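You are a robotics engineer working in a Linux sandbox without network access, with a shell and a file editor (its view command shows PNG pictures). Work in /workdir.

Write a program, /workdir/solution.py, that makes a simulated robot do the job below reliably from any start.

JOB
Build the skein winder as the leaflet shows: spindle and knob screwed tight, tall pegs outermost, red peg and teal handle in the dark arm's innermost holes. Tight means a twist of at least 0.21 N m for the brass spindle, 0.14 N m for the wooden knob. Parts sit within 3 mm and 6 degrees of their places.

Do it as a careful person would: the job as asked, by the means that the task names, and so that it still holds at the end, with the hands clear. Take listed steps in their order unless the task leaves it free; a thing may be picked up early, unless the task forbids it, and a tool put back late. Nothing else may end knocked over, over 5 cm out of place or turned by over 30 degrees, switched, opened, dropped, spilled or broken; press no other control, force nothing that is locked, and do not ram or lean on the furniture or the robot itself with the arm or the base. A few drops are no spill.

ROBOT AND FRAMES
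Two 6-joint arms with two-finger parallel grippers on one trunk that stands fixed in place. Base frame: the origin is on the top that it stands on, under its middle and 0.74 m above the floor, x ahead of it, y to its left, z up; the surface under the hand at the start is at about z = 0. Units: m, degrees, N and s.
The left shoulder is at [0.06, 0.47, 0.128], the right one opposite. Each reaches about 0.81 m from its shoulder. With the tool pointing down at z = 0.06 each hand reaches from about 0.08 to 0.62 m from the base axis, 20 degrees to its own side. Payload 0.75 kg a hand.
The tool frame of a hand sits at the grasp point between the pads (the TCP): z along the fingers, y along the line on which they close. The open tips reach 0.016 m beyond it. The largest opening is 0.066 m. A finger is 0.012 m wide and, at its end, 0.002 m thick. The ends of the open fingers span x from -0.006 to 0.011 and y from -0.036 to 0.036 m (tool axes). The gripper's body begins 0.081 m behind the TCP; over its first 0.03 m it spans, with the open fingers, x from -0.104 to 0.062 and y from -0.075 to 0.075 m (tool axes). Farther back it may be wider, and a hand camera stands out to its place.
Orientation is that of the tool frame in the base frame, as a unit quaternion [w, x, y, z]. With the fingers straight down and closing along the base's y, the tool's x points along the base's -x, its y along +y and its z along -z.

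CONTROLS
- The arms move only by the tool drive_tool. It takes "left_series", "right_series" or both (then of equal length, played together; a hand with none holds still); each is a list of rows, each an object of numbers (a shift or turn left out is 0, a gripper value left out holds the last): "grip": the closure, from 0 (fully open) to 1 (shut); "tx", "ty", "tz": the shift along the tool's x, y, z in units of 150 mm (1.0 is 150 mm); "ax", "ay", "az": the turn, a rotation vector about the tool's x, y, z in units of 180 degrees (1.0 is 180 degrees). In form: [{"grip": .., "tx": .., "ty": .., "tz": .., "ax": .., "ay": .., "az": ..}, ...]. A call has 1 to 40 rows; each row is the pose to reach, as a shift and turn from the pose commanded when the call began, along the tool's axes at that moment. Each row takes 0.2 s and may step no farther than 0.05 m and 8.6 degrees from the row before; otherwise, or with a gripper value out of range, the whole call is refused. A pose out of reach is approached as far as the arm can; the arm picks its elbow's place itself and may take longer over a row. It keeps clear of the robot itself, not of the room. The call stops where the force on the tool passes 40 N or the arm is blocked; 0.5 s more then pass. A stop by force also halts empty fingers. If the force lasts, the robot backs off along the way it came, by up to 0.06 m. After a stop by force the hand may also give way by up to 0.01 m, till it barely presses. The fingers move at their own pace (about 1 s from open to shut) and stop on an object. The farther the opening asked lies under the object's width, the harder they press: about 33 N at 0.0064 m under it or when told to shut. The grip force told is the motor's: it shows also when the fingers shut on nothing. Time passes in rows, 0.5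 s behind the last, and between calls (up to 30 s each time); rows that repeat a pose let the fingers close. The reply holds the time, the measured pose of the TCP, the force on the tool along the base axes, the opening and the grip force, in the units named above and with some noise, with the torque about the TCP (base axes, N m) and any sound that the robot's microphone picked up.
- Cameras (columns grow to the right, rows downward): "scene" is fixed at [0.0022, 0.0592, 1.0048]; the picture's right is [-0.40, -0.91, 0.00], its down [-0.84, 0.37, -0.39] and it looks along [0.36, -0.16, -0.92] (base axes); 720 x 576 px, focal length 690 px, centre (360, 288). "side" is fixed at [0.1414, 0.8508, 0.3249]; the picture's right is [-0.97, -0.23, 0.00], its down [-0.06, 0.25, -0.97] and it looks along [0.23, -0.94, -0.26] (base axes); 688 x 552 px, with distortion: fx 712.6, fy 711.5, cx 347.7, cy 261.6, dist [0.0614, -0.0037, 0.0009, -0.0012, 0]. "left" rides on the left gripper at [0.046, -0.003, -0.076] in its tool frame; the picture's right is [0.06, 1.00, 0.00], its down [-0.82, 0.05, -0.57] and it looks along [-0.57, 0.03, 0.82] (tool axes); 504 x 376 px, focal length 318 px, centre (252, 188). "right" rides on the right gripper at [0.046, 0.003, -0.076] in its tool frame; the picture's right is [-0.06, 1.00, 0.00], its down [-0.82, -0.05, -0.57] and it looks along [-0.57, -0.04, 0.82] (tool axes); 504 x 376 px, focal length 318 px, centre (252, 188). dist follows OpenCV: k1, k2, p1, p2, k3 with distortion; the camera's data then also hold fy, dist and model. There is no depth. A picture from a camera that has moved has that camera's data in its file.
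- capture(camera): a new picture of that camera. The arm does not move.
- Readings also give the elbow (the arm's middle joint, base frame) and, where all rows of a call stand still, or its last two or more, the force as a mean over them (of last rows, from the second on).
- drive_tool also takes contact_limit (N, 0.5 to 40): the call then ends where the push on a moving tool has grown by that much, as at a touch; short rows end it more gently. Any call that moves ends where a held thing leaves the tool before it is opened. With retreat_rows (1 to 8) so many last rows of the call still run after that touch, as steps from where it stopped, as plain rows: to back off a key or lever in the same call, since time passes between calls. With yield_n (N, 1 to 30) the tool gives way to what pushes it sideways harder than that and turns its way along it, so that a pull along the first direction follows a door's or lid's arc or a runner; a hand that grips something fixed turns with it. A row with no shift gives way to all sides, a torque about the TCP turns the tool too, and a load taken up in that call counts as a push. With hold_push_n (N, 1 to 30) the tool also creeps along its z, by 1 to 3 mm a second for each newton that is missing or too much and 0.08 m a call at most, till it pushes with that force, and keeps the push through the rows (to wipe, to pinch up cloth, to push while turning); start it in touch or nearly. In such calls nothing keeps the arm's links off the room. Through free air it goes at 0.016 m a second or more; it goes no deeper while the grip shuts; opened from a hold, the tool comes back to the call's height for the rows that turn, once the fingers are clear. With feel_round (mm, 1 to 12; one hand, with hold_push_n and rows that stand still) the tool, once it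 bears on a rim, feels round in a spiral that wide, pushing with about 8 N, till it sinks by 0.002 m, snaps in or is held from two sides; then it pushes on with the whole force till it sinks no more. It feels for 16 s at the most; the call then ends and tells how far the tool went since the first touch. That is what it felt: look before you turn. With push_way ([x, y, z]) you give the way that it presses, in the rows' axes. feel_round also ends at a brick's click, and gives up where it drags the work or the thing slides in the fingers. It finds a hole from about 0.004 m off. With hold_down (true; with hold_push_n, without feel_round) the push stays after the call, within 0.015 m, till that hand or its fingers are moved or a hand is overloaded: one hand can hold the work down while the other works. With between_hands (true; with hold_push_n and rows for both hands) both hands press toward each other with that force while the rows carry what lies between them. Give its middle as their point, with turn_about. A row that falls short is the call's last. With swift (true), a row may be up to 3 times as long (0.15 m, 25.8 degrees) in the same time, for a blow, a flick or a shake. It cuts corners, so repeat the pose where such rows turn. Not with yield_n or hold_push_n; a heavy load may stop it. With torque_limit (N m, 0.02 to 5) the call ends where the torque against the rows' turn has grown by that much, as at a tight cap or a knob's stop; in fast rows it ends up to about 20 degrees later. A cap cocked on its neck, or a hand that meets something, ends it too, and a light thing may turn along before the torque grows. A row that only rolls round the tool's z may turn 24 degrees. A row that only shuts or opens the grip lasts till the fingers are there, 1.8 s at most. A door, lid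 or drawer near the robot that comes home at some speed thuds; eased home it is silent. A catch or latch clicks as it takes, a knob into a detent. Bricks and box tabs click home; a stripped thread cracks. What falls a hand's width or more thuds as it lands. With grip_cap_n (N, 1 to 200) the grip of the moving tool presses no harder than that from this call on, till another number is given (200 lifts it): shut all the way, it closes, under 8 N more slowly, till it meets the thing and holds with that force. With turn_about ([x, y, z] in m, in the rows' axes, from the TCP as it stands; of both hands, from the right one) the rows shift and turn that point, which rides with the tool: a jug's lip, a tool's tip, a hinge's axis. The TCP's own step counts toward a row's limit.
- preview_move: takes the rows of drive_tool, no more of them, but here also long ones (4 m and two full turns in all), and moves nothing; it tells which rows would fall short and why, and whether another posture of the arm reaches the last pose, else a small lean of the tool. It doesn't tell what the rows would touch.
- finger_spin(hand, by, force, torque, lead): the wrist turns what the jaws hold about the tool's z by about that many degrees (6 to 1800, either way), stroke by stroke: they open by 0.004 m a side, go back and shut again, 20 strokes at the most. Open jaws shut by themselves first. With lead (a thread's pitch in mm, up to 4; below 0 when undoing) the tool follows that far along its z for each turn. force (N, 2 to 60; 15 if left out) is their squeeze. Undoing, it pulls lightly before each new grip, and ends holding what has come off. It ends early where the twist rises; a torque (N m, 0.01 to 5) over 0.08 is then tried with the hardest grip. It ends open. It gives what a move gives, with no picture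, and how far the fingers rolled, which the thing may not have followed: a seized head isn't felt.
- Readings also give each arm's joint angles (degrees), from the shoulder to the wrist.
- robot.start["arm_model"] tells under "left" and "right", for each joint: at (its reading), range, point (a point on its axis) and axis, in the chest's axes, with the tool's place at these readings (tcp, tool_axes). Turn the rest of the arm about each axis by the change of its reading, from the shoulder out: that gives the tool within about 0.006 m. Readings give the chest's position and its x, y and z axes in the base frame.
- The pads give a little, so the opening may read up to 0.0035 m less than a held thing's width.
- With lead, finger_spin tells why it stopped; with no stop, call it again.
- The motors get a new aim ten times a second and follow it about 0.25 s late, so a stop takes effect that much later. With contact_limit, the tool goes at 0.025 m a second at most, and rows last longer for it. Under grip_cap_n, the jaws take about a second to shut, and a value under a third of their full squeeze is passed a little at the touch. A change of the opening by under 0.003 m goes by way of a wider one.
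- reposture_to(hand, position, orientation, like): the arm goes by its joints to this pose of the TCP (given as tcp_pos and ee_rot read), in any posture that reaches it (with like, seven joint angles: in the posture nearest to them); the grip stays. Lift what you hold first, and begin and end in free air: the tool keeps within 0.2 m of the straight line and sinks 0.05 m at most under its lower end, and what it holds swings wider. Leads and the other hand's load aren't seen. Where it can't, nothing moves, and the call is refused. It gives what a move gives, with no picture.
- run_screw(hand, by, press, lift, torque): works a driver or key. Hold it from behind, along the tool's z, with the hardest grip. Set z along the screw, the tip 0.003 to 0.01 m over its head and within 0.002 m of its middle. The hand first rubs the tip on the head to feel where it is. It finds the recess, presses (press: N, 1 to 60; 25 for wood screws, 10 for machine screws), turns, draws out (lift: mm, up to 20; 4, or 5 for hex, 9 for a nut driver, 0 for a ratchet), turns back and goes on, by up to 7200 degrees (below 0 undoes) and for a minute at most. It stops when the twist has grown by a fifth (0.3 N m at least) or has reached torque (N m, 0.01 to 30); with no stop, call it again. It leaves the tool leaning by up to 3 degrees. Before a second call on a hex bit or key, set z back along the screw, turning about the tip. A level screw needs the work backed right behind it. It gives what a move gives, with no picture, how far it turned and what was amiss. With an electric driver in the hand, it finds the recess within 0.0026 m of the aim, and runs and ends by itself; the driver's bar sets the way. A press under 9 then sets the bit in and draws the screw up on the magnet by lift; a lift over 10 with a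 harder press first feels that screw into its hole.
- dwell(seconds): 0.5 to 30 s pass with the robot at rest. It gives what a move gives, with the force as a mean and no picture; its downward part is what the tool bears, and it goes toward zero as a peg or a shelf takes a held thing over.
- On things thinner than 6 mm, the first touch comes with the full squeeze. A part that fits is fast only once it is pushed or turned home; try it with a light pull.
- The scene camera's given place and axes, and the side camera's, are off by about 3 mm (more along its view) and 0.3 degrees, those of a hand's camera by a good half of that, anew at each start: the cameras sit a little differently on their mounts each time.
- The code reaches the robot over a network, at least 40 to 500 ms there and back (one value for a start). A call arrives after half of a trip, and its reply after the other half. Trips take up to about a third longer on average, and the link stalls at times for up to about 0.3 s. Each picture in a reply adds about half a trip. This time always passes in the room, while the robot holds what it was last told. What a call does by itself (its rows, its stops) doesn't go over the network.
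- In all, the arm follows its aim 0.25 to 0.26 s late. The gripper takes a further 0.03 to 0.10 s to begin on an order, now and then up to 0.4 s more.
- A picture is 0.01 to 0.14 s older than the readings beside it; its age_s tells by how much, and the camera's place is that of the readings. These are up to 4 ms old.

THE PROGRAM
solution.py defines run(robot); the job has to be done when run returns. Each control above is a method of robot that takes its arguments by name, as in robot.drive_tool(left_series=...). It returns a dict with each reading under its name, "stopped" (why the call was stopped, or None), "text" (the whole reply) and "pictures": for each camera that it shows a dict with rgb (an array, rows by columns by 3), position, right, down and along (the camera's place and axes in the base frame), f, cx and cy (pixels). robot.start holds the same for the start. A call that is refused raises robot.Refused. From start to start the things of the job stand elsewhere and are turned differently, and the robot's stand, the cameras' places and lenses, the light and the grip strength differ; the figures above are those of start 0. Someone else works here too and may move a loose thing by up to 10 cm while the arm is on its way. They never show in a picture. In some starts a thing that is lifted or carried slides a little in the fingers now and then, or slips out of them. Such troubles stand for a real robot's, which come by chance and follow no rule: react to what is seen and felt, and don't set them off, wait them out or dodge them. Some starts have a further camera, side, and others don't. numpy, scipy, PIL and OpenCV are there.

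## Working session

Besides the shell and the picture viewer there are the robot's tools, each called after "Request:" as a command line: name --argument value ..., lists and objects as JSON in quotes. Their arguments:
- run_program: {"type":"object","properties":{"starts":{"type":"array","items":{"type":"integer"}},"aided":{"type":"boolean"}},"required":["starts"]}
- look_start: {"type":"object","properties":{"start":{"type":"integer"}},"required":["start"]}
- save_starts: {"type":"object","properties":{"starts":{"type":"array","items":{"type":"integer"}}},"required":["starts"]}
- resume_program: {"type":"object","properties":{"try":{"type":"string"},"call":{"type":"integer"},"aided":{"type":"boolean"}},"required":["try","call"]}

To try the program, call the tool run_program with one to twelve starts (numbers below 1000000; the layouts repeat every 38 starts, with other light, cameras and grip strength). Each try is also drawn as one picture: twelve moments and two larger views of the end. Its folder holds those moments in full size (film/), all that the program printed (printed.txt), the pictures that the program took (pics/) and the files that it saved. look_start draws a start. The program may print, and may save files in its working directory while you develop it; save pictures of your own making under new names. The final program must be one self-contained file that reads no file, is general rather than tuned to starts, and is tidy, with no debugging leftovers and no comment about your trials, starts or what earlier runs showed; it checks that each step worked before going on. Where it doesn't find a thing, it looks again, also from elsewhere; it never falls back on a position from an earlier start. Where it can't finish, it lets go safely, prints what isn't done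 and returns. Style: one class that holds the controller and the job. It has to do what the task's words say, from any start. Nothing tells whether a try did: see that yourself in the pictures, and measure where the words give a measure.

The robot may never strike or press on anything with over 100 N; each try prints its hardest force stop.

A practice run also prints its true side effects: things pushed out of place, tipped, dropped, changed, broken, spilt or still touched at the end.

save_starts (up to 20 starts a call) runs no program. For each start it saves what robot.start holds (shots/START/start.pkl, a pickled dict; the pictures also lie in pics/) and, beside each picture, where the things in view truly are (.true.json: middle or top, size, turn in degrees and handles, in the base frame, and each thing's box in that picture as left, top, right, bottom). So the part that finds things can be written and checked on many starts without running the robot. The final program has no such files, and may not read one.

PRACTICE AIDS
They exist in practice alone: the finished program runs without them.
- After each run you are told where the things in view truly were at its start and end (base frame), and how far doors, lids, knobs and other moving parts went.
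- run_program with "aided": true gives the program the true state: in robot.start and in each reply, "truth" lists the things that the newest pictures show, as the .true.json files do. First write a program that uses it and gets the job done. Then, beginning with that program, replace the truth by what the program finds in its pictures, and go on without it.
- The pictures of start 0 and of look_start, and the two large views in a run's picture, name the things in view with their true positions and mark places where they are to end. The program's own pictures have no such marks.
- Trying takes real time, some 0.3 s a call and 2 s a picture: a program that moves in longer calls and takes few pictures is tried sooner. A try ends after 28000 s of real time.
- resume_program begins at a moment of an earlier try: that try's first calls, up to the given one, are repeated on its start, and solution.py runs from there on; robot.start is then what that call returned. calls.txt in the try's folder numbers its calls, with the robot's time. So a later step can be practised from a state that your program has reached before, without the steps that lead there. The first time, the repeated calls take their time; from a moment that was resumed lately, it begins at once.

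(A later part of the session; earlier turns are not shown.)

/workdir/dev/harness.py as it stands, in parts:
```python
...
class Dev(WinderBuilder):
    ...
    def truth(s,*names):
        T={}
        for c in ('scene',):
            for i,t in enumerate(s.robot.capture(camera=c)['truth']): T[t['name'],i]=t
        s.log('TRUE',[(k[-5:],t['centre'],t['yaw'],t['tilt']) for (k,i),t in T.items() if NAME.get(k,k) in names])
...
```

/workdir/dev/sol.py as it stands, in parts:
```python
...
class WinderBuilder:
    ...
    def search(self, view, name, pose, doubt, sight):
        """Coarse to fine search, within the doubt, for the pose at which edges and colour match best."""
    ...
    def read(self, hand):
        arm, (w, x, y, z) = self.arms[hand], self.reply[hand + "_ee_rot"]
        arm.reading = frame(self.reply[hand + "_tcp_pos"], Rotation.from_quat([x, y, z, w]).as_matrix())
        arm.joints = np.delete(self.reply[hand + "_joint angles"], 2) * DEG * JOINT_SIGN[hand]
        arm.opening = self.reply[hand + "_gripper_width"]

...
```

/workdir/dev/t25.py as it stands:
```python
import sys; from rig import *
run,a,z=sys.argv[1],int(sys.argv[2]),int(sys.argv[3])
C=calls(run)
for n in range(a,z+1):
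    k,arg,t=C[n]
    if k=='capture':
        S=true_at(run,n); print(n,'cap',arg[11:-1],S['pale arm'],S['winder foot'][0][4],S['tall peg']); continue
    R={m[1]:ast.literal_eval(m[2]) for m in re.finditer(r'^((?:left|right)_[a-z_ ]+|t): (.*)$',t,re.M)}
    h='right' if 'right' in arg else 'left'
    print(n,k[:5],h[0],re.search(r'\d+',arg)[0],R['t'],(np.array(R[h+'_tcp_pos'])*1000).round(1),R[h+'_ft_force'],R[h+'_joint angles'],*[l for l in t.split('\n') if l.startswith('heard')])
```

```bash
cd /workdir/dev; awk '$1>=975 && $1<=1200' ../runs/042_start98/log.txt | grep -v settle | cut -c1-220; python3 t25.py 042_start98 994 1066 | sed -E 's/\[[-0-9., ]+\] *$//' | cut -c1-200 | awk '/cap/ || NR%3==0'
```

```text
979 LOOK right [0.2 0.  0.2] ta3:0.77/0/c9 ta4:0.71/2/c10 bod:0.96/1/c9 reg?:0.21/279/c0
980 LOOK scene [ 0.1 -0.1 -0. ] bod:0.71/3/c10 dam:0.78/2/c8 pam:0.94/1/c10 crt:0.77/3/c6 fot:0.78/1/c7 hae:0.76/1/c10 ta2:0.88/3/c10 ta1:0.49/4/c8 knb:0.85/1/c10 ta4:0.90/4/c10 ta3:0.95/1/c10
982 . steady l ta1 0 c3.0 g63 r60 l0 
985 LOOK left [-0.2  0.6  0.1] ta1:0.78/0/c10 pam:0.84/2/c7 crt:0.92/1/c7
987 LOOK left [ 0.1 -0.  -0.1] pam:0.87/4/c8 ta1:0.73/2/c10 crt:0.92/1/c8
995 . pressed d9.5 P6.3 
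996 LOOK left [0.1 0.3 0.3] ta1:0.47/2/c9 pam:0.76/19/c7 crt:0.93/1/c7
1000 LOOK right [-0.6  0.6 -0.3] ta3:0.78/70/c10 dam:0.93/8/c7 bod:0.88/1/c10 crt?:0.98/3/c4
1002 LOOK right [-0.3  0.2 -0.4] ta3:0.78/1/c10 dam:0.92/1/c9 bod:0.76/2/c10
1002 . hover -1.7 -0.7 z19.7 r-2 0 0 P-1
1040 . sunk -0.3 -1.2 z1.1 r0 -2 0 P1
1041 LOOK right [-0.  -0.1 -0.5] ta3:0.81/1/c10 dam:0.88/5/c10 bod:0.74/3/c4
1041 . seen -0.3 -0.9 z4.3 r-3 -3 1 P1
1051 . sunk 0.2 -0.5 z0.9 r-2 -4 1 P2
1052 LOOK right [ 0.  -0.1 -0. ] ta3:0.80/0/c10 dam:0.86/2/c10 bod:0.65/4/c4
1052 . seen -0.0 -0.7 z4.7 r-3 -5 0 P2
1060 . sunk 0.4 0.1 z2.0 r-3 -5 1 P7
1063 LOOK right [ 0.1 -0.1  0. ] ta3:0.82/6/c10 dam:0.89/1/c9 bod:0.75/3/c4
1063 . seen 0.1 -0.5 z5.8 r-4 -6 1 P2
1066 LOOK right [-0.1  0.   0.1] ta3:0.77/86/c10 bod:0.80/2/c10 dam:0.88/6/c10
1068 LOOK right [ 0.2 -0.2  0.2] ta3:0.76/0/c10 bod:0.84/1/c10 dam:0.86/1/c9
1068 . hover -1.5 2.1 z19.6 r-1 1 -0 P-0
1109 . sunk 0.6 0.4 z0.6 r1 -2 0 P2
1110 LOOK right [ 0.1  0.1 -0.2] ta3:0.78/3/c10 dam:0.82/11/c8 bod:0.86/2/c10
1110 . seen -2.3 -0.5 z8.8 r-4 -4 -0 P2
1113 LOOK right [-0.   0.  -0.2] ta3:0.75/303/c10 bod:0.79/3/c10 dam:0.94/2/c10
1115 LOOK right [-0.   0.7  0.2] ta3:0.76/0/c10 bod:0.82/3/c10 dam:0.85/2/c10
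1115 . hover 2.3 0.2 z22.2 r-2 0 -0 P-1
1141 . sunk 1.4 -1.7 z1.9 r0 -2 1 P10
1144 LOOK right [-0.3  0.1  0. ] ta3:0.74/124/c10 bod:0.88/3/c9 dam:0.64/13/c10
1144 . seen 3.1 2.0 z-7.0 r-2 4 3 P2
1147 LOOK right [-0.   0.3  0.1] ta3:0.73/5/c10 bod:0.90/2/c9 dam:0.75/35/c10
1147 . released 0.2 0.1 z2.2 r-5 3 0 P-7
1147 . SETBACK the tall peg 3 does not sit as it should 
1153 LOOK left [ 0.1 -0.2  0.2] ta1?:0.45/82/c10 pam?:0.55/54/c8 crt:0.71/3/c7
1153 . upright [-2.7 -7.1] 
1162 . stir 0.010 
1167 . stir 0.009 
1168 LOOK scene [ 0. -0. -0.] bod:0.73/2/c10 dam:0.78/1/c7 pam:0.94/1/c10 crt:0.78/2/c6 fot:0.76/1/c8 ta3!:0.42/87/c9 ta4:0.74/3/c10 ta1!:0.35/1/c9 ta2:0.83/3/c10 hae:0.78/1/c10 reg:0.85/2/c8 knb:0.83/1/c10
1171 LOOK left [-0.4  0.2  0.3] pam:0.87/3/c10 dam:0.79/6/c9 ta1:0.75/4/c10 knb:0.69/11/c9 ta3:0.65/98/c10 fot:0.66/1/c10 bod:0.97/1/c10 spe?:1.05/3/c10 ser:0.78/2/c4
1174 LOOK left [-0.1  0.4  0.3] pam:0.82/62/c9 dam:0.71/4/c8 fot:0.73/2/c7 ta1:0.78/9/c10 ta2:0.84/3/c10 crt:0.79/9/c5 knb:0.68/4/c10 bod:0.87/1/c10 ser?:0.44/3/c3 ta4:0.91/5/c10 reg:0.67/3/c8 ta3:0.91/2/c10
1174 . inspected tall peg 1 [True, True] 0.2 -0.1 z0.5 r0 -1 0 P-8
1180 LOOK right [0.5 0.3 0.3] pam:0.95/4/c8 dam:0.51/4/c8 ta3:0.85/6/c10 crt:0.89/4/c10 bod:0.89/4/c10 ta2:0.82/3/c10 fot:0.83/6/c9 knb:0.49/9/c2 ser?:0.88/2/c4 ta1:0.93/4/c10
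1183 LOOK right [0.2 0.3 0.1] pam:0.95/1/c10 ta3:0.83/3/c10 dam:0.92/2/c10 ta1:0.95/3/c10 fot?:0.97/1/c10
1183 . inspected tall peg 3 [True, True] 0.2 0.5 z3.4 r7 -2 -0 P-5
1184 PART tall peg 3 r 0 z100 g16 c0.0 
1187 LOOK right [ 0.1  0.3 -0.1] pam:0.96/2/c10 dam:0.87/2/c7 ta3:0.78/4/c9 ta1:0.91/1/c10 fot:0.81/4/c8 crt:0.86/3/c8 knb:0.80/6/c4
1190 LOOK right [0.2 0.1 0.3] pam:0.94/1/c10 ta3:0.80/2/c10 dam:0.84/2/c6 crt:0.87/2/c9 fot:0.84/3/c10 ta1:0.93/3/c10 knb:0.85/2/c4
1198 LOOK right [ 0.1 -0.1  0.3] dam?:0.53/108/c9 pam?:0.56/512/c10 ta3:0.82/31/c9 crt?:0.57/145/c9 fot?:0.52/18/c8 ta1:0.66/126/c10 knb!:0.29/45/c10
1199 LOOK scene [-0.  -0.1 -0. ] bod:0.74/2/c10 pam:0.74/20/c9 dam:0.80/4/c9 crt!:0.54/22/c6 fot:0.70/20/c8 ta4:0.79/2/c10 hae:0.77/1/c10 ta2:0.54/9/c9 ta1!:0.56/17/c10 knb:0.83/24/c10 reg:0.84/2/c7
1200 MSG heard: thud, thud
996 cap 'left' [(249, -40, 54, -65.0, 4)] 0 [(369, 22, 98, 87.0, 4), (257, -443, 219, -105.0, 0), (493, -363, 57, -90.0, 0), (191, 82, 90, -48.0, 0)]
999 drive r 1 1497.7 [124.2 -94.5 177.9] [-1.3, -7.1, -1.7] 
1000 cap 'right' [(249, -40, 54, -65.0, 5)] 0 [(370, 21, 98, 87.0, 5), (120, -94, 128, 131.0, 6), (493, -363, 57, -90.0, 0), (192, 82, 90, -48.0, 1)]
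1002 cap 'right' [(249, -40, 54, -65.0, 5)] 0 [(370, 21, 98, 87.0, 5), (125, -89, 119, 131.0, 6), (493, -363, 57, -90.0, 0), (192, 82, 90, -48.0, 1)]
1005 drive r 1 1502.9 [131.6 -89.2 169. ] [-0.9, -6.7, -2.0] 
1008 drive r 1 1505.7 [131.4 -88.9 169.1] [-2.1, -6.9, -1.3] 
1011 drive r 1 1508.4 [131.6 -87.4 169. ] [-0.1, -3.2, 0.8] 
1014 drive r 1 1511.1 [131.9 -87.2 167.9] [-0.1, 2.2, 1.3] 
1017 drive r 1 1513.8 [132.1 -89.1 166.8] [-1.1, -5.6, -1.1] 
1020 drive r 1 1516.5 [132.3 -86.  166.6] [-0.7, -3.7, -0.2] 
1023 drive r 1 1519.2 [132.2 -88.8 164.1] [-1.6, -6.1, -2.1] 
1026 drive r 1 1522.0 [132.  -86.7 162.7] [0.2, 0.6, -0.4] 
1029 drive r 1 1524.8 [132.  -87.9 162.8] [-0.5, -5.6, -2.3] 
1032 drive r 1 1527.5 [132.  -87.5 162.3] [0.7, -5.5, -1.5] 
1035 drive r 1 1530.3 [132.  -85.9 160.2] [0.0, -2.3, 2.4] 
1038 drive r 1 1533.0 [131.9 -85.4 153.4] [0.1, -1.5, 1.4] 
1041 cap 'right' [(248, -40, 54, -65.0, 5)] 0 [(370, 19, 100, 87.0, 5), (125, -89, 100, 131.0, 9), (493, -363, 57, -90.0, 0), (192, 82, 90, -48.0, 1)]
1044 drive r 1 1538.0 [131.8 -85.7 148.4] [-0.1, 0.0, 3.7] 
1047 drive r 1 1540.6 [132.1 -85.1 148.2] [-2.2, -4.4, 0.2] 
1050 drive r 1 1543.4 [132.7 -85.3 148.1] [-1.9, -2.1, 3.0] 
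1052 cap 'right' [(249, -40, 54, -65.0, 5)] 0 [(368, 20, 104, 87.0, 5), (126, -90, 96, 130.0, 9), (493, -363, 57, -90.0, 0), (192, 82, 90, -48.0, 1)]
1053 drive r 1 1545.7 [133.1 -85.1 145.7] [-1.0, -3.0, 2.8] 
1056 drive r 1 1548.4 [133.4 -85.2 145.5] [-0.9, 2.6, 3.9] 
1059 drive r 1 1551.1 [134.1 -85.6 144. ] [-2.4, -5.9, 4.7] 
1062 drive r 1 1554.0 [134.2 -86.  143.5] [-1.7, 0.4, 4.3] 
1063 cap 'right' [(249, -40, 54, -65.0, 5)] 0 [(367, 20, 106, 87.0, 5), (127, -91, 94, 131.0, 9), (493, -363, 57, -90.0, 0), (191, 81, 90, -48.0, 1)]
1065 drive r 5 1557.1 [135.6 -88.3 164.7] [0.4, 1.8, -3.8] 
1066 cap 'right' [(249, -40, 54, -64.0, 5)] 0 [(369, 22, 98, 88.0, 4), (128, -93, 115, 131.0, 9), (493, -363, 57, -90.0, 0), (191, 81, 90, -48.0, 1)]
```

```bash
cd /workdir/dev; ls ../runs/042_start98/ | grep -E "^o_(09[89]|10|11)" | tr '\n' ' '; cat mont.py
```

```text
o_0980_scene.jpg o_0985_left.jpg o_0987_left.jpg o_0996_left.jpg o_1000_right.jpg o_1002_right.jpg o_1041_right.jpg o_1052_right.jpg o_1063_right.jpg o_1066_right.jpg o_1068_right.jpg o_1110_right.jpg o_1113_right.jpg o_1115_right.jpg o_1144_right.jpg o_1147_right.jpg o_1153_left.jpg o_1168_scene.jpg o_1171_left.jpg o_1174_left.jpg o_1180_right.jpg o_1183_right.jpg o_1187_right.jpg o_1190_right.jpg o_1198_right.jpg o_1199_scene.jpg import sys, cv2, numpy as np
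def mont(files, cols, scale, out, labels=None):
    ims=[cv2.imread(f) if isinstance(f,str) else f for f in files]
    ims=[cv2.resize(i,None,fx=scale,fy=scale,interpolation=cv2.INTER_AREA if scale<1 else cv2.INTER_CUBIC) for i in ims]
    h=max(i.shape[0] for i in ims); w=max(i.shape[1] for i in ims)
    rows=(len(ims)+cols-1)//cols
    M=np.zeros((rows*h,cols*w,3),np.uint8)
    for k,i in enumerate(ims):
        M[k//cols*h:k//cols*h+i.shape[0],k%cols*w:k%cols*w+i.shape[1]]=i
        if labels: cv2.putText(M,str(labels[k]),(k%cols*w+5,k//cols*h+18),0,0.55,(0,255,255),1,cv2.LINE_AA)
    cv2.imwrite(out,M)
if __name__=='__main__':
    out,cols,scale=sys.argv[1],int(sys.argv[2]),float(sys.argv[3])
    fs=sys.argv[4:]
    mont(fs,cols,scale,out,[f.split('/')[-1][:-4] for f in fs])
```

```bash
cd /workdir/dev; d=../runs/042_start98; python3 mont.py v.png 3 0.75 $d/o_1000_right.jpg $d/o_1002_right.jpg $d/o_1041_right.jpg $d/o_1063_right.jpg $d/o_1110_right.jpg $d/o_1147_right.jpg; python3 t25.py 042_start98 1066 1200 | grep cap | cut -c1-170; awk '$1>=1000 && $1<=1200' $d/truth.log | grep -o -E "^[0-9]+|dark arm:\[[^]]*\]" | tr '\n' ' ' | sed -E 's/dark arm://g; s/ ([0-9]+ )+([0-9]+ \[)/ \2/g' | cut -c1-1000
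```

```text
1066 cap 'right' [(249, -40, 54, -64.0, 5)] 0 [(369, 22, 98, 88.0, 4), (128, -93, 115, 131.0, 9), (493, -363, 57, -90.0, 0), (191, 81, 90, -48.0, 1)]
1068 cap 'right' [(249, -40, 54, -65.0, 5)] 0 [(370, 22, 98, 88.0, 5), (124, -91, 117, 131.0, 10), (493, -363, 57, -90.0, 0), (191, 81, 90, -48.0, 1)]
1110 cap 'right' [(249, -40, 54, -64.0, 5)] 0 [(367, 23, 103, 88.0, 5), (124, -91, 97, 132.0, 12), (493, -363, 57, -90.0, 0), (190, 81, 90, -48.0, 0)]
1113 cap 'right' [(250, -40, 54, -64.0, 5)] 0 [(369, 24, 98, 84.0, 5), (124, -92, 112, 132.0, 11), (493, -363, 57, -90.0, 0), (190, 81, 90, -48.0, 1)]
1115 cap 'right' [(250, -40, 54, -64.0, 5)] 0 [(370, 23, 98, 83.0, 5), (119, -91, 115, 133.0, 14), (493, -363, 57, -90.0, 0), (191, 81, 90, -48.0, 0)]
1144 cap 'right' [(250, -40, 54, -64.0, 5)] 0 [(366, 23, 106, 84.0, 5), (122, -90, 94, 135.0, 18), (493, -363, 57, -90.0, 0), (190, 80, 90, -48.0, 0)]
1147 cap 'right' [(250, -41, 54, -64.0, 5)] 0 [(370, 22, 99, 84.0, 5), (124, -89, 103, 132.0, 14), (493, -363, 57, -90.0, 0), (191, 81, 90, -48.0, 1)]
1153 cap 'left' [(250, -41, 54, -64.0, 5)] 0 [(371, 21, 98, 83.0, 5), (124, -89, 103, 131.0, 13), (493, -363, 57, -90.0, 0), (192, 81, 89, -48.0, 0)]
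1160 cap 'scene' [(250, -41, 53, -61.0, 0)] 0 [(368, 24, 100, 87.0, 0), (128, -100, 102, 134.0, 9), (493, -363, 57, -90.0, 0), (185, 77, 99, -48.0, 0)]
1162 cap 'scene' [(250, -41, 53, -61.0, 0)] 0 [(368, 24, 100, 87.0, 0), (128, -100, 102, 134.0, 9), (493, -363, 57, -90.0, 0), (185, 77, 99, -48.0, 0)]
1165 cap 'scene' [(250, -41, 53, -61.0, 0)] 0 [(368, 24, 100, 87.0, 0), (128, -100, 102, 134.0, 9), (493, -363, 57, -90.0, 0), (185, 77, 99, -48.0, 0)]
1167 cap 'scene' [(250, -41, 53, -61.0, 0)] 0 [(368, 24, 100, 87.0, 0), (128, -100, 102, 134.0, 9), (493, -363, 57, -90.0, 0), (185, 77, 99, -48.0, 0)]
1168 cap 'scene' [(250, -41, 53, -61.0, 0)] 0 [(368, 24, 100, 87.0, 0), (128, -100, 102, 134.0, 9), (493, -363, 57, -90.0, 0), (185, 77, 99, -48.0, 0)]
1171 cap 'left' [(250, -41, 53, -61.0, 0)] 0 [(368, 24, 100, 87.0, 0), (128, -100, 102, 134.0, 9), (493, -363, 57, -90.0, 0), (185, 77, 99, -48.0, 0)]
1174 cap 'left' [(250, -41, 53, -61.0, 0)] 0 [(368, 24, 100, 87.0, 0), (128, -100, 102, 134.0, 9), (493, -363, 57, -90.0, 0), (185, 77, 99, -48.0, 0)]
1180 cap 'right' [(250, -41, 53, -61.0, 0)] 0 [(368, 24, 100, 87.0, 0), (128, -100, 102, 134.0, 9), (493, -363, 57, -90.0, 0), (185, 77, 99, -48.0, 0)]
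1183 cap 'right' [(250, -41, 53, -61.0, 0)] 0 [(368, 24, 100, 87.0, 0), (128, -100, 102, 134.0, 9), (493, -363, 57, -90.0, 0), (185, 77, 99, -48.0, 0)]
1187 cap 'right' [(250, -41, 53, -61.0, 0)] 0 [(368, 24, 100, 87.0, 0), (128, -100, 102, 134.0, 9), (493, -363, 57, -90.0, 0), (185, 77, 99, -48.0, 0)]
1190 cap 'right' [(250, -41, 53, -61.0, 0)] 0 [(368, 24, 100, 87.0, 0), (128, -100, 102, 134.0, 9), (493, -363, 57, -90.0, 0), (185, 77, 99, -48.0, 0)]
1198 cap 'right' [(250, -39, 62, -61.0, 8)] 5 [(375, 34, 86, 88.0, 14), (130, -98, 133, 134.0, 8), (493, -363, 57, -90.0, 0), (190, 84, 102, -47.0, 9)]
1199 cap 'scene' [(250, -39, 62, -61.0, 8)] 5 [(375, 34, 86, 88.0, 14), (130, -98, 133, 134.0, 8), (493, -363, 57, -90.0, 0), (190, 84, 102, -47.0, 9)]
1001 1036 [(249, -40, 54, 25.0, 5)] 1037 [(249, -40, 53, 24.0, 5)] 1040 [(249, -40, 53, 25.0, 5)] 1044 [(249, -40, 54, 25.0, 5)] 1045 [(249, -40, 53, 24.0, 5)] 1047 [(249, -40, 53, 25.0, 5)] 1051 [(249, -40, 54, 25.0, 5)] 1054 [(249, -40, 53, 25.0, 5)] 1059 [(249, -40, 54, 25.0, 5)] 1062 [(249, -40, 53, 26.0, 5)] 1064 [(249, -40, 53, 25.0, 5)] 1065 [(249, -40, 53, 26.0, 4)] 1069 [(249, -40, 53, 26.0, 5)] 1073 [(249, -40, 53, 25.0, 5)] 1096 [(249, -40, 54, 25.0, 5)] 1097 [(249, -40, 53, 25.0, 5)] 1102 [(249, -40, 53, 26.0, 5)] 1107 [(249, -40, 54, 26.0, 5)] 1112 [(250, -40, 53, 27.0, 4)] 1114 [(250, -40, 53, 26.0, 5)] 1131 [(250, -41, 53, 26.0, 5)] 1133 [(250, -41, 54, 26.0, 5)] 1134 [(250, -41, 53, 26.0, 4)] 1135 [(250, -41, 54, 27.0, 5)] 1143 [(250, -41, 53, 27.0, 5)] 1145 [(250, -41, 53, 26.0, 4)] 1146 [(250, -41, 53, 26.0, 5)] 1155 [(250, -41, 54, 26.0, 5)] 1156 [(250, -41, 53, 28.0, 4)] 1157 [(250, -41, 53, 29.0, 1)] 1158 [(250, -41, 53, 29.0, 0)] 1197 [(250, -39, 62, 29.0, 9)] 120
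```

View /workdir/dev/v.png

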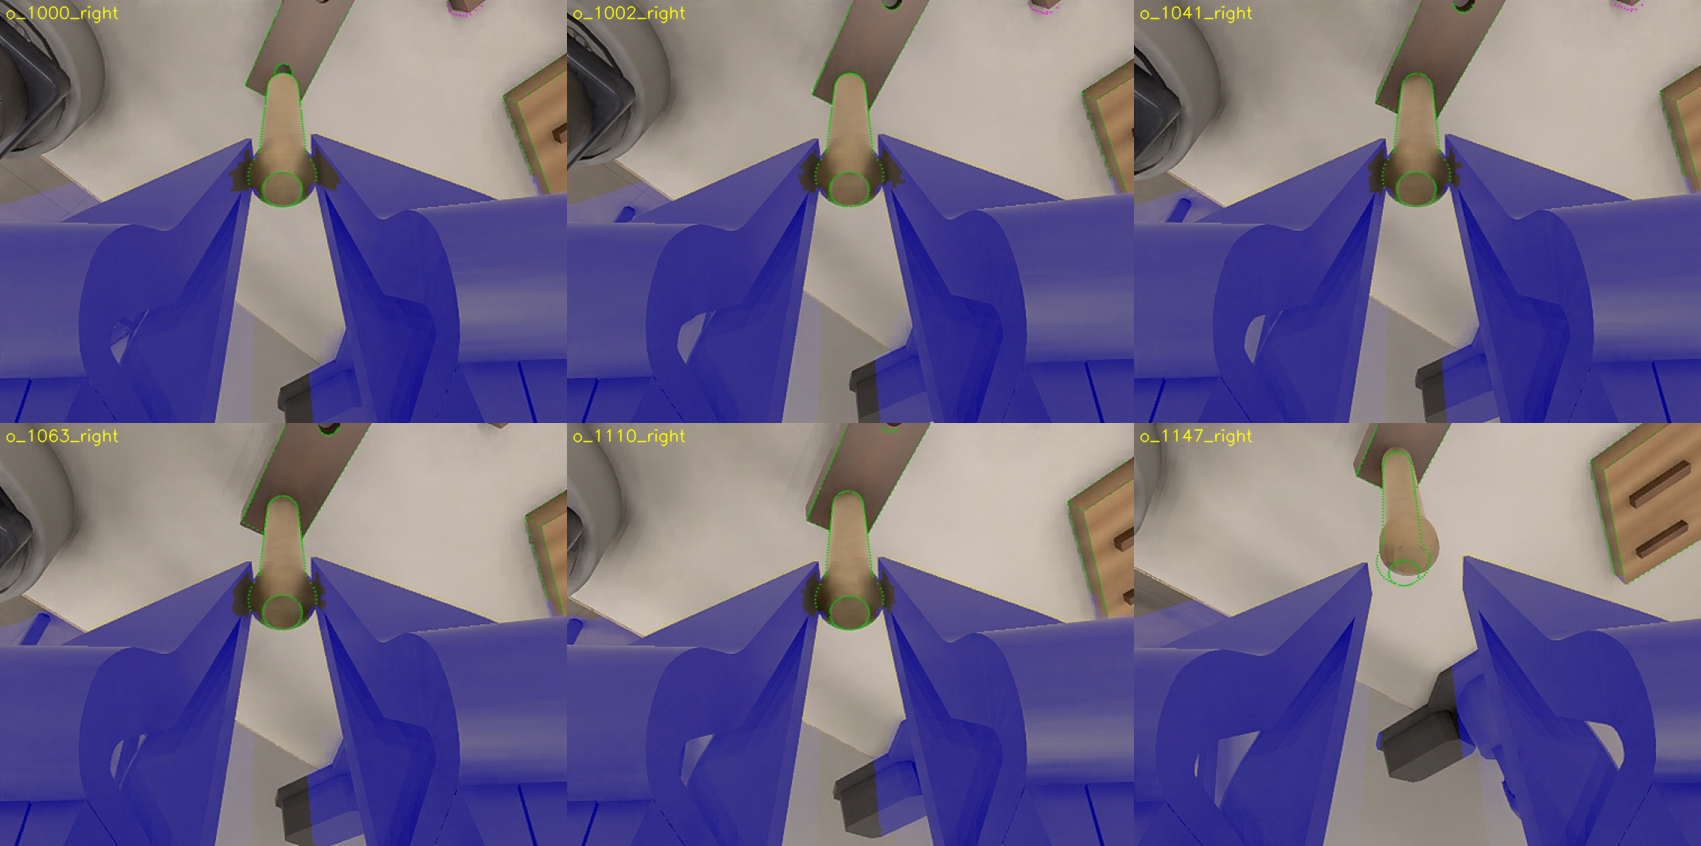

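```bash
cd /workdir/dev; for r in $(ls ../runs | grep 042_); do echo "== $r"; awk '/PART tall peg 1/{p=1} p' ../runs/$r/log.txt | grep -E "PART|steady|hover|seen|released|SETBACK|upright" | sed -E 's/ +/ /g; s/^[0-9]+ (\. )?//; s/hover [-0-9.]+ [-0-9.]+ z[0-9.]+ r(-?[0-9]+ -?[0-9]+).*/H\1/; s/seen [-0-9.]+ [-0-9.]+ z([-0-9.]+) r(-?[0-9]+ -?[0-9]+).*/L\1:\2/; s/released [-0-9.]+ [-0-9.]+ z([-0-9.]+) r(-?[0-9]+ -?[0-9]+).*/R\1/; s/steady . ([a-z0-9]+) (-?[0-9]+) .* l([0-9]+)/\1\/\3/; s/PART (tall peg )?([a-z0-9]+)( peg)? (.) (-?[0-9]+) z([0-9]+).*/\n\2 \4\5z\6/; s/upright/U/' | tr '\n' '|' | sed 's/||/ ## /g; s/ *|/|/g' | cut -c1-700; echo; done
```

```text
== 042_start100
|1 r12z61|dam/60|H2 5|L3.0:-0 10|L2.7:1 10|L2.3:1 10|SETBACK the tall peg 1 has slipped in the fingers|PART tall peg 1 r held c0.4|dam/45|SETBACK the tall peg 1 has slipped in the fingers|PART tall peg 1 r held c0.1 REST|H-0 0|SETBACK the tall peg 1 is not where it was  ## 1 r-60z59|H0 -0|R0.0 ## 1 r12z37|dam/60|H1 -0|L-1.4:0 -1|R0.3 ## 2 r24z36|pam/60|H-0 1|L0.8:0 1|R0.6 ## 3 r0z100|ta2/0|H0 -0|L1.0:-2 2|R1.2|U [-2.7 -3.2]  ## 4 r0z100|ta1/0|H1 -0|L0.9:-1 -1|R0.9|U [ 1.7 -0.2]  ## red l0z49|ta3/0|H0 0|L-0.9:-0 -2|R-0.3|U [ 0.9 -1.9]  ## handle r12z57|ta2/0|H0 -0|L0.5:0 0|R0.0|U [-1.9 2.4]|

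== 042_start103
|1 r12z61|dam/60|H-0 0|L1.6:-0 1|R0.1 ## 2 r0z100|dam/25|H1 -1|L2.0:-1 0|R2.1 ## 3 r12z61|ta1/0|H0 0|L0.4:2 -0|R0.4|U [-6.2 -4.8]  ## 4 r0z100|ta1/0|H-0 -0|L3.0:-1 5|R1.3|U [ 0.2 -1.3]  ## red r0z49|ta1/30|H-1 -0|L2.2:-2 1|R-0.6|U [-1.4 1.6]  ## handle r24z56|ta1/30|H-0 0|L1.2:-1 3|R0.3|U [1.2 3.5]|

== 042_start109
|1 r24z36|dam/60|H-0 -0|L7.2:1 -0|H0 0|L0.8:0 1|R0.5 ## 2 r0z100|dam/25|H0 -0|L1.7:-1 1|R1.4 ## 3 r24z36|ta1/0|H1 -0|L0.5:2 0|R1.6|U [ 2.4 -0.6]  ## 4 r0z100|ta1/0|SETBACK the tall peg 1 is not where it was|PART tall peg 4 r held c0.4|ta1/0|H0 -0|L-0.1:1 7|L0.6:-1 5|R1.0|U [ 1.3 -2.4]  ## red r0z49|ta1/30|H-1 0|L2.2:-2 1|R-0.3|U [2.6 2.5]  ## handle r12z57|ta1/30|H-0 -0|L2.1:-0 1|R0.4|U [-3.1 0.2]|

== 042_start76
|1 r24z36|dam/60|H-0 1|L2.8:0 1|R0.4 ## 2 r24z36|dam/60|H0 1|L-0.3:1 1|R-0.1 ## 3 r0z100|ta1/0|H0 0|L2.2:4 -2|R0.9|U [2. 0.3]  ## 4 r0z100|ta1/0|H-0 -0|L2.8:-1 3|R0.7|U [-0.4 -1.6]  ## red r12z49|ta1/30|H-0 -1|L1.3:-0 -1|R-0.6|U [0.9 3.2]  ## handle r12z57|ta1/30|H-0 -1|L0.7:-2 1|R0.8|U [1.2 3.5]|

== 042_start78
|1 r24z36|dam/60|H-1 -1|L-0.3:-1 -2|R0.1 ## 2 r24z36|ta1/0|H-0 1|L0.0:-1 -1|R1.4|U [-0.8 1.2]  ## 3 r0z100|ta2/0|H-1 -0|L2.7:-5 1|R1.5|U [-3.5 -1.5]  ## 4 r0z100|ta1/0|H0 0|L0.2:1 7|R1.2|U [0.6 0. ]  ## red r12z49|ta1/15|H-0 1|L1.7:-0 1|R-0.3|U [-1.2 2.7]  ## handle r0z57|ta2/0|H0 -0|L1.2:1 -1|R1.1|U [-3.2 2.3]|

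== 042_start79
|1 r24z36|dam/60|H-0 0|L1.8:-1 2|R0.1 ## 2 r0z100|dam/25|H-1 1|L2.4:-3 3|R1.2 ## 3 r36z35|ta1/0|H-0 -0|L2.2:1 -0|R0.2|U [-0.9 -1.4]  ## 4 r0z100|ta1/0|H0 -0|L1.7:-1 -3|R1.8|U [ 1. -2.6]  ## red r0z49|ta1/30|H0 -1|L-0.1:-1 -3|R-0.9|U [-4.9 1.4]  ## handle r12z57|ta1/30|H-1 0|L1.6:-1 0|R0.2|U [-4.3 2.5]|

== 042_start83

== 042_start84
|1 r12z61|dam/60|H-0 1|L0.6:-1 2|R0.5 ## 2 r24z36|ta1/0|H1 0|L-0.7:2 1|R0.3|U [1. 0.5]  ## 3 r0z100|ta1/0|H0 -0|L1.8:2 -1|R2.0|U [ 0.7 -0.2]  ## 4 r0z100|ta1/0|H-0 -0|L1.7:-1 -3|R2.3|U [-0.2 0.7]  ## red l0z49|ta3/0|H0 -0|L9.5:0 -1|H-0 -1|L-0.3:0 -1|R0.0|U [ 1.9 -2.3]  ## handle r-36z56|ta1/0|H0 1|L10.3:3 -0|H0 0|L0.3:1 -2|R0.5|U [1. 0.8]|

== 042_start86
|1 r12z61|steady NONE|H-0 0|L5.3:1 -2|L0.9:1 -2|R0.3 ## 2 r0z100|dam/25|H0 0|L1.9:-0 0|R1.8 ## 3 r12z61|ta2/0|H1 0|L0.3:0 -0|R2.7|U [4.1 1.2]  ## 4 r0z100|ta1/0|H-0 -0|L0.1:1 1|R0.8|U [-0.3 0.8]  ## red l0z49|ta4/30|H-1 0|L9.1:-1 -1|H0 -0|L0.4:3 -2|R-0.3|U [ 1. -1.1]  ## handle l12z57|ta2/0|H-0 -0|L1.2:0 0|R1.0|U [ 0.3 -1.7]|

== 042_start90
|1 r12z61|dam/60|H-0 1|L0.5:0 2|R0.5 ## 2 r24z36|pam/60|H1 1|L1.1:1 1|R0.6 ## 3 r0z100|ta1/0|H0 -0|L2.7:-0 -3|R1.9|U [0.6 0.4]  ## 4 r0z100|ta1/0|H-0 -0|L1.6:-2 -2|R1.8|U [0.5 0.4]  ## red r12z49|ta1/30|H-3 3|L10.1:-0 0|H-0 0|L10.6:-0 -1|H-0 0|L1.5:-1 1|R-0.2|U [-2.5 -0.3]  ## handle r0z57|ta1/30|H0 0|L6.6:-0 -1|L1.4:-0 -1|R2.1|U [-3.2 2. ]|

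== 042_start95
|1 r0z61|dam/60|H1 0|L0.3:1 1|R0.5 ## 2 r12z61|ta1/0|H-1 -1|L1.0:1 -0|R0.2|U [2.7 2.6]  ## 3 r0z100|ta1/0|H0 0|L3.1:2 -2|R2.3|U [ 2.1 -0.5]  ## 4 r0z100|ta1/0|H-0 -0|L1.3:-0 0|R1.7|U [3.7 1. ]  ## red r-72z46|H0 0|R1.4 ## red r-48z50|H-0 0|R0.0 ## red r0z49|ta1/30|H0 -1|L0.1:1 -1|R0.2|U [1.6 2.9]  ## handle r0z57|ta1/30|H-0 -0|L1.7:-3 0|R1.3|U [-1.1 3.3]|

== 042_start98
|1 r12z61|dam/60|H1 3|L1.4:0 5|R0.5 ## 2 r12z61|dam/25|H1 0|L1.0:2 -0|R0.9 ## 3 r0z100|ta1/0|H-2 0|L4.3:-3 -3|L4.7:-3 -5|L5.8:-4 -6|H-1 1|L8.8:-4 -4|H-2 0|L-7.0:-2 4|R2.2|SETBACK the tall peg 3 does not sit as it should|U [-2.7 -7.1]  ## 3 r0z100|ta2/0|SETBACK the tall peg 2 is not where it was|PART tall peg 3 r held c0.2 REST|H-0 -0|SETBACK the tall peg 3 is not where it was|SETBACK the tall peg 3 cannot be picked up|SETBACK the tall peg 3 cannot be picked up|SETBACK the tall peg 3 cannot be picked up|SETBACK the tall peg 3 cannot be picked up|SETBACK the tall peg 3 cannot be picked up|
```

```bash
cd /workdir/dev; python3 - <<'E'
import glob,re,ast,os
NAMES={'foot':'winder foot','spindle':'brass spindle','knob':'wooden knob','handle':'teal handle'}
nruns=0
for d in sorted(glob.glob('../runs/0[34]*')):
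    if not os.path.exists(d+'/log.txt'): continue
    L=open(d+'/log.txt').read(); nruns+=1
    for m in re.finditer(r'^(\d+) .*(?:SETBACK|EXC).*the ([a-z 0-9]+) is not in the hand',L,re.M):
        n=int(m[1]); name=m[2]; tn=NAMES.get(name,'tall peg' if 'tall' in name else 'nylon washer' if 'washer' in name else name)
        out=[]
        if os.path.exists(d+'/truth.log'):
            for l in open(d+'/truth.log'):
                k=int(l.split()[0])
                mm=re.search(tn+r':(\[[^]]*\])',l)
                if mm and k<=n+6: out.append((k,mm[1]))
        print(d[8:],n,name,[o for o in out if o[0]<n][-1:],out[-1:])
print(nruns)
E
```

```text
031_start4 418 pale arm [(417, '[(331, 236, 8, -5.0, 0)]')] [(418, '[(329, 225, 8, -3.0, 0)]')]
035_start2 83 cross foot [(82, '[(444, 175, 39, -13.0, 0)]')] [(83, '[(427, 206, 10, -1.0, 180)]')]
036_start1 149 spindle [(148, '[(296, -54, 34, 12.0, 0)]')] [(150, '[(296, -54, 34, 3.0, 0)]')]
036_start22 747 knob [(745, '[(227, 22, 75, 59.0, 0)]')] [(747, '[(233, 26, 75, 59.0, 0)]')]
040_start5 85 cross foot [(84, '[(195, -25, 39, 28.0, 1)]')] [(85, '[(205, -52, 10, 37.0, 0)]')]
042_start109 376 spindle [(371, '[(316, -20, 38, -125.0, 0)]')] [(378, '[(309, -16, 38, -124.0, 0)]')]
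042_start83 552 dark arm [(551, '[(358, 357, 44, 1.0, 0)]')] [(552, '[(378, 306, 8, 15.0, 180)]')]
042_start98 139 cross foot [(1, '[(485, -40, 10, -100.0, 0)]')] [(139, '[(482, -44, 10, -100.0, 0)]')]
54
```

```bash
cd /workdir/dev; d=../runs/042_start83; ls $d | grep -E "^o_05[4-9]" | tr '\n' ' '; awk '$1>=533 && $1<=600' $d/log.txt | grep -v settle | cut -c1-200; sed -n '552p' $d/calls.log | cut -c1-300; grep -A22 '^552 ' $d/calls.log | grep -v -E "joint|elbow|right_" | cut -c1-200
```

```text
o_0540_left.jpg o_0550_left.jpg o_0551_scene.jpg o_0556_scene.jpg o_0559_left.jpg o_0562_left.jpg o_0567_left.jpg o_0568_scene.jpg o_0572_left.jpg o_0576_scene.jpg o_0579_left.jpg o_0581_left.jpg o_0594_left.jpg o_0596_left.jpg 533 LOOK left [-0.2  0.2 -0.1] pam:0.90/0/c6 fot:0.72/1/c7 bod:0.81/7/c10 crt:0.97/1/c10 spe:0.75/2/c4
533 . released 0.1 -0.3 z0.4 r0 -0 0 P-7
533 DONE pale arm t=722
533 PART dark arm l 0 z19 g16 c2.1 
537 LOOK left [0.3 0.5 0.1] dam:0.91/2/c10
540 LOOK left [-0.   0.3 -0.3] dam:0.89/1/c10
550 LOOK left [0.2 0.2 0. ] dam:0.84/1/c10
551 LOOK scene [ 0.   0.2 -0. ] pam:0.86/5/c10 bod:0.76/12/c10 dam:0.73/2/c10 fot:0.85/2/c9 crt:0.85/6/c5 hae:0.91/1/c10 ta1:0.70/3/c10 ta2:0.64/5/c10 ta3:0.74/1/c10 ser:0.93/1/c10 ta4:0.79/0/c10 reg:
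552 . SETBACK the dark arm is not in the hand 
556 LOOK scene [ 0.1 -0.1  0. ] pam:0.87/4/c10 bod:0.77/4/c10 fot:0.86/1/c9 crt:0.85/4/c5 ta4:0.80/0/c10 hae:0.91/0/c10 ta3:0.75/1/c10 ta1:0.68/2/c10 ta2:0.55/8/c10 ser:0.93/1/c10 reg:0.84/1/c9 knb:0.
556 PART dark arm l 0 z19 g16 c1.0 
559 LOOK left [-0.2 -0.  -0.3] dam:0.63/2/c10
562 LOOK left [-0.1  0.2 -0.2] dam:0.61/1/c10
567 LOOK left [0.  0.2 0. ] dam:0.51/8/c10
568 LOOK scene [ 0.1 -0.  -0. ] pam:0.87/4/c10 bod:0.76/3/c10 dam:0.49/5/c10 fot:0.87/1/c9 crt:0.86/3/c5 hae:0.92/0/c10 ta4:0.78/0/c10 ta1:0.72/2/c10 ta2:0.56/4/c10 ta3:0.69/3/c10 ser:0.93/1/c10 reg:0
572 LOOK left [-0.3  0.2 -0.4] dam!:0.36/171/c8 pam:0.93/3/c6 crt:0.98/2/c10
572 . SETBACK the dark arm has slipped in the fingers 
576 LOOK scene [-0.  -0.1 -0. ] pam:0.87/4/c10 bod:0.77/3/c10 dam:0.57/18/c10 fot:0.86/1/c9 crt:0.86/4/c5 hae:0.92/0/c10 ta1:0.72/1/c10 ta4:0.77/0/c10 ta2:0.76/1/c10 ta3:0.73/2/c10 ser:0.93/1/c10 reg:
576 PART dark arm l held c0.0 REST
579 LOOK left [ 0.2 -0.1  0.4] dam:0.58/3/c9
581 LOOK left [-0.   0.2 -0.1] dam!:0.35/112/c9
581 . hover 2.1 0.0 z9.5 r0 -0 0 P-0
590 . sunk 1.5 0.2 z0.3 r0 1 -0 P5
594 LOOK left [-0.1  0.2 -0.3] dam:0.60/1/c10
594 . released 1.3 0.2 z0.0 r0 0 -0 P-8
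594 PART dark arm l -15 z21 g16 c1.1 
596 LOOK left [0.  0.1 0.1] dam!:0.55/21/c9
596 . SETBACK the dark arm is not where it was 
600 LOOK scene [ 0.1 -0.1 -0. ] bod:0.77/3/c10 pam:0.88/3/c10 fot:0.86/1/c9 crt:0.86/3/c5 ta4:0.80/1/c10 hae:0.91/1/c10 ta1:0.70/2/c10 ta2:0.65/2/c10 ta3:0.73/2/c10 ser:0.93/1/c10 reg:0.84/1/c9 knb:0.
600 PART dark arm l -15 z21 g16 c1.1 
right_elbow: [0.0612, -0.4649, 0.4343]
552 drive_tool {'left_series': 24} :: t: 747.1
left_tcp_pos: [0.4081, 0.2766, 0.1488]
left_ee_rot: [-0.004, -0.121, 0.993, -0.001]
left_ft_force: [8.0, -4.8, 1.5]
left_ft_torque: [0.05, 0.18, 0.01]
left_gripper_width: 0.0001
left_finger_force: 25.3
chest position: [0.0001, -0.0002, 0.128]
chest axes: [[1.0, 0.0, 0.0], [0.0, 1.0, 0.0], [0.0, 0.0, 1.0]]
stopped in row 10 (left hand): the held thing left the tool; the commanded pose is now the measured one
553 drive_tool {'left_series': 2} :: t: 748.3
left_tcp_pos: [0.4072, 0.2771, 0.1484]
```

```bash
cd /workdir/dev; python3 t25.py 042_start98 1225 1246 | grep -E "cap" | cut -c1-200;  awk '$1>=1225 && $1<=1250' ../runs/042_start98/truth.log | cut -c1-200; echo; awk '$1>=925 && $1<=1035' ../runs/042_start100/log.txt | grep -v settle | cut -c1-160;  python3 t25.py 042_start100 925 1035 | grep -E "cap" | cut -c1-200
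```

```text
1227 cap 'right' [(270, -60, 53, -34.0, 0)] 0 [(224, -210, 8, -27.0, 89), (278, -441, 83, 90.0, 1), (493, -363, 57, -90.0, 0), (110, 28, 8, -161.0, 89)]
1229 cap 'right' [(270, -60, 53, -34.0, 0)] 0 [(224, -210, 8, -27.0, 89), (278, -442, 56, 90.0, 0), (493, -363, 57, -90.0, 0), (110, 28, 8, -161.0, 89)]
1242 cap 'right' [(270, -60, 53, -34.0, 0)] 0 [(224, -210, 8, -27.0, 89), (256, -491, 8, 171.0, 89), (493, -363, 57, -90.0, 0), (110, 28, 8, -161.0, 89)]
1244 cap 'scene' [(270, -60, 53, -34.0, 0)] 0 [(224, -210, 8, -27.0, 89), (256, -491, 8, 171.0, 89), (493, -363, 57, -90.0, 0), (110, 28, 8, -161.0, 89)]
1246 cap 'scene' [(270, -60, 53, -34.0, 0)] 0 [(224, -210, 8, -27.0, 89), (256, -491, 8, 171.0, 89), (493, -363, 57, -90.0, 0), (110, 28, 8, -161.0, 89)]
1226 tall peg:[(224, -210, 8, -27.0, 89), (278, -441, 83, 90.0, 1), (493, -363, 57, -90.0, 0), (110, 28, 8, -161.0, 89)]
1228 tall peg:[(224, -210, 8, -27.0, 89), (278, -442, 57, 90.0, 0), (493, -363, 57, -90.0, 0), (110, 28, 8, -161.0, 89)]
1229 tall peg:[(224, -210, 8, -27.0, 89), (278, -442, 56, 90.0, 0), (493, -363, 57, -90.0, 0), (110, 28, 8, -161.0, 89)]
1230 tall peg:[(224, -210, 8, -27.0, 89), (279, -442, 56, 90.0, 0), (493, -363, 57, -90.0, 0), (110, 28, 8, -161.0, 89)]
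1231 tall peg:[(224, -210, 8, -27.0, 89), (281, -442, 55, 90.0, 0), (493, -363, 57, -90.0, 0), (110, 28, 8, -161.0, 89)]
1233 tall peg:[(224, -210, 8, -27.0, 89), (280, -442, 54, 90.0, 0), (493, -363, 57, -90.0, 0), (110, 28, 8, -161.0, 89)]
1234 tall peg:[(224, -210, 8, -27.0, 89), (280, -443, 53, 90.0, 0), (493, -363, 57, -90.0, 0), (110, 28, 8, -161.0, 89)]
1235 tall peg:[(224, -210, 8, -27.0, 89), (279, -444, 50, 90.0, 1), (493, -363, 57, -90.0, 0), (110, 28, 8, -161.0, 89)]
1236 tall peg:[(224, -210, 8, -27.0, 89), (278, -444, 50, 90.0, 1), (493, -363, 57, -90.0, 0), (110, 28, 8, -161.0, 89)]
1237 tall peg:[(224, -210, 8, -27.0, 89), (279, -444, 49, 90.0, 1), (493, -363, 57, -90.0, 0), (110, 28, 8, -161.0, 89)]
1238 tall peg:[(224, -210, 8, -27.0, 89), (278, -444, 51, 90.0, 1), (493, -363, 57, -90.0, 0), (110, 28, 8, -161.0, 89)]
1239 tall peg:[(224, -210, 8, -27.0, 89), (278, -444, 50, 90.0, 1), (493, -363, 57, -90.0, 0), (110, 28, 8, -161.0, 89)]
1240 tall peg:[(224, -210, 8, -27.0, 89), (273, -499, 19, 131.0, 83), (493, -363, 57, -90.0, 0), (110, 28, 8, -161.0, 89)]
1241 tall peg:[(224, -210, 8, -27.0, 89), (256, -491, 8, 171.0, 89), (493, -363, 57, -90.0, 0), (110, 28, 8, -161.0, 89)]

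927 LOOK right [ 0.1 -0.   0.1] pam:0.91/0/c10 ta1:0.80/0/c4 dam:0.72/21/c5 crt:0.85/5/c9
929 LOOK right [-0.1  0.2 -0.1] pam:0.84/8/c9 ta1:0.72/0/c4 dam:0.98/3/c4 crt:0.95/1/c9 reg?:0.85/8/c10
929 . hover -0.3 -5.9 z11.4 r2 5 -2 P6
939 . sunk -1.2 2.6 z1.4 r1 5 1 P4
941 LOOK right [ 1.2  0.4 -0. ] pam:0.81/1/c8 ta1:0.73/401/c4 reg:0.86/12/c9 crt:0.96/1/c10
941 . seen -0.7 0.3 z3.0 r-0 10 -1 P1
945 . sunk 0.9 0.2 z1.0 r-0 10 -0 P5
947 LOOK right [0.  0.3 0. ] pam:0.85/1/c8 ta1:0.79/5/c4 crt:0.95/0/c10 reg:0.90/6/c9
947 . seen -0.6 0.3 z2.7 r1 10 1 P3
957 . sunk 2.2 -0.2 z2.1 r1 10 0 P4
959 LOOK right [0.1 0.2 0.1] pam:0.84/1/c8 ta1:0.76/7/c4 crt:0.96/0/c8 reg:0.93/3/c10
959 . seen -0.4 0.3 z2.3 r1 10 1 P2
965 LOOK right [-0.1 -0.  -0.2] pam:0.89/3/c10 ta1!:0.32/2859/c6 reg:0.88/10/c9 dam:0.94/3/c10 crt:0.95/0/c10
965 . SETBACK the tall peg 1 has slipped in the fingers 
975 LOOK scene [ 0.1 -0.1  0. ] dam:0.81/1/c9 bod:0.89/0/c10 pam:0.95/5/c10 fot:0.75/2/c9 crt:0.80/5/c8 ta2:0.69/2/c10 hae:0.89/1/c10 ta3:0.72/2/c10 ta4:0.71/1/
975 PART tall peg 1 r held c0.4 
976 LOOK scene [ 0. -0.  0.] dam:0.80/1/c8 bod:0.89/0/c10 pam:0.95/3/c10 fot:0.75/2/c10 crt:0.81/4/c7 ta2:0.69/2/c10 ta3:0.74/3/c10 hae:0.89/1/c10 ta4:0.75/0/c1
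976 . steady l dam 75 c1.5 g70 r60 l45 
981 LOOK left [ 0.1 -0.1  0.1] pam:0.90/2/c10 dam:0.79/2/c10 crt:0.89/2/c10 bod:0.94/4/c7 fot:0.85/2/c7
983 LOOK left [-0.2  0.   0.2] pam:0.88/1/c10 crt:0.85/2/c10 dam:0.83/2/c10 fot:0.81/5/c10 bod:0.88/5/c6
991 . pressed d4.5 P7.5 
992 LOOK left [-0.1 -0.   0.2] crt:0.81/3/c10 pam:0.75/5/c10 dam:0.77/6/c8 fot:0.75/5/c10 bod:0.79/7/c8
996 LOOK right [-0.1  0.2  0.1] pam:0.96/1/c10 ta1!:0.25/80/c8 dam:0.92/4/c10 crt:0.94/1/c10
996 . SETBACK the tall peg 1 has slipped in the fingers 
1006 LOOK scene [-0.  -0.1 -0. ] dam:0.82/2/c8 bod:0.89/1/c10 pam:0.95/11/c10 fot:0.76/1/c9 crt:0.82/2/c8 ta2:0.70/1/c10 hae:0.88/1/c10 ta3:0.74/2/c10 ta4:0.74/
1006 PART tall peg 1 r held c0.1 REST
1009 LOOK right [-0.2  0.1 -0. ] ta1!:0.37/4372/c10 bod:0.79/1/c6 ta4:0.85/1/c10
1011 LOOK right [0.2 0.1 0.3] ta1!:0.34/2419/c8 bod:0.96/1/c7
1011 . hover 0.0 -0.1 z9.2 r-0 0 -0 P-0
1026 . sunk -0.5 -0.8 z-2.2 r0 1 -0 P5
1030 LOOK right [-0.2 -0.2  0.2] ta1!:0.06/0/c3 bod:0.94/11/c7 ta4:0.83/5/c10
1030 . SETBACK the tall peg 1 is not where it was 
1034 LOOK scene [-0. -0. -0.] dam:0.82/2/c8 pam:0.95/5/c10 bod:0.89/1/c10 fot:0.77/1/c9 crt:0.83/2/c8 ta2:0.72/1/c10 hae:0.88/1/c10 ta3:0.70/2/c10 ta4:0.75/1/c1
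927 cap 'right' [(281, -24, 53, -58.0, 3)] 0 [(474, -192, 57, -88.0, 0), (476, -246, 57, -88.0, 0), (478, -301, 57, -88.0, 0), (213, 95, 143, -43.0, 4)]
929 cap 'right' [(281, -24, 53, -58.0, 4)] 0 [(474, -192, 57, -88.0, 0), (476, -246, 57, -88.0, 0), (478, -301, 57, -88.0, 0), (219, 91, 105, -45.0, 9)]
941 cap 'right' [(280, -24, 53, -56.0, 4)] 0 [(474, -192, 57, -88.0, 0), (476, -246, 57, -88.0, 0), (478, -301, 57, -88.0, 0), (211, 96, 98, -41.0, 14)]
947 cap 'right' [(280, -24, 53, -56.0, 4)] 0 [(474, -192, 57, -88.0, 0), (476, -246, 57, -88.0, 0), (478, -301, 57, -88.0, 0), (212, 98, 95, -39.0, 14)]
959 cap 'right' [(280, -23, 53, -57.0, 4)] 0 [(474, -192, 57, -88.0, 0), (476, -246, 57, -88.0, 0), (478, -301, 57, -88.0, 0), (214, 99, 95, -40.0, 14)]
965 cap 'right' [(280, -25, 53, -54.0, 4)] 0 [(474, -192, 57, -88.0, 0), (476, -246, 57, -88.0, 0), (478, -301, 57, -88.0, 0), (199, 82, 125, -31.0, 6)]
975 cap 'scene' [(279, -25, 53, -54.0, 0)] 0 [(474, -192, 57, -88.0, 0), (476, -246, 57, -88.0, 0), (478, -301, 57, -88.0, 0), (256, -441, 258, -80.0, 2)]
976 cap 'scene' [(279, -25, 53, -54.0, 0)] 0 [(474, -192, 57, -88.0, 0), (476, -246, 57, -88.0, 0), (478, -301, 57, -88.0, 0), (256, -441, 258, -80.0, 2)]
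981 cap 'left' [(279, -25, 53, -54.0, 0)] 0 [(474, -192, 57, -88.0, 0), (476, -246, 57, -88.0, 0), (478, -301, 57, -88.0, 0), (255, -441, 258, -80.0, 3)]
983 cap 'left' [(279, -25, 53, -54.0, 0)] 0 [(474, -192, 57, -88.0, 0), (476, -246, 57, -88.0, 0), (478, -301, 57, -88.0, 0), (255, -441, 258, -80.0, 3)]
992 cap 'left' [(280, -25, 53, -56.0, 3)] 0 [(474, -192, 57, -88.0, 0), (476, -246, 57, -88.0, 0), (478, -301, 57, -88.0, 0), (255, -442, 258, -80.0, 3)]
996 cap 'right' [(280, -25, 53, -57.0, 4)] 0 [(474, -192, 57, -88.0, 0), (476, -246, 57, -88.0, 0), (478, -301, 57, -88.0, 0), (206, 92, 143, -46.0, 16)]
1006 cap 'scene' [(279, -25, 53, -56.0, 0)] 0 [(474, -192, 57, -88.0, 0), (476, -246, 57, -88.0, 0), (478, -301, 57, -88.0, 0), (256, -443, 257, -79.0, 3)]
1009 cap 'right' [(279, -25, 53, -56.0, 0)] 0 [(474, -192, 57, -88.0, 0), (476, -246, 57, -88.0, 0), (478, -301, 57, -88.0, 0), (418, -400, 79, -80.0, 20)]
1011 cap 'right' [(279, -25, 53, -56.0, 0)] 0 [(474, -192, 57, -88.0, 0), (476, -246, 57, -88.0, 0), (478, -301, 57, -88.0, 0), (417, -402, 59, -80.0, 20)]
1030 cap 'right' [(279, -25, 53, -56.0, 0)] 0 [(474, -192, 57, -88.0, 0), (476, -246, 57, -88.0, 0), (478, -301, 57, -88.0, 0), (381, -403, 8, -88.0, 89)]
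1034 cap 'scene' [(279, -25, 53, -56.0, 0)] 0 [(474, -192, 57, -88.0, 0), (476, -246, 57, -88.0, 0), (478, -301, 57, -88.0, 0), (381, -403, 8, -88.0, 89)]
```

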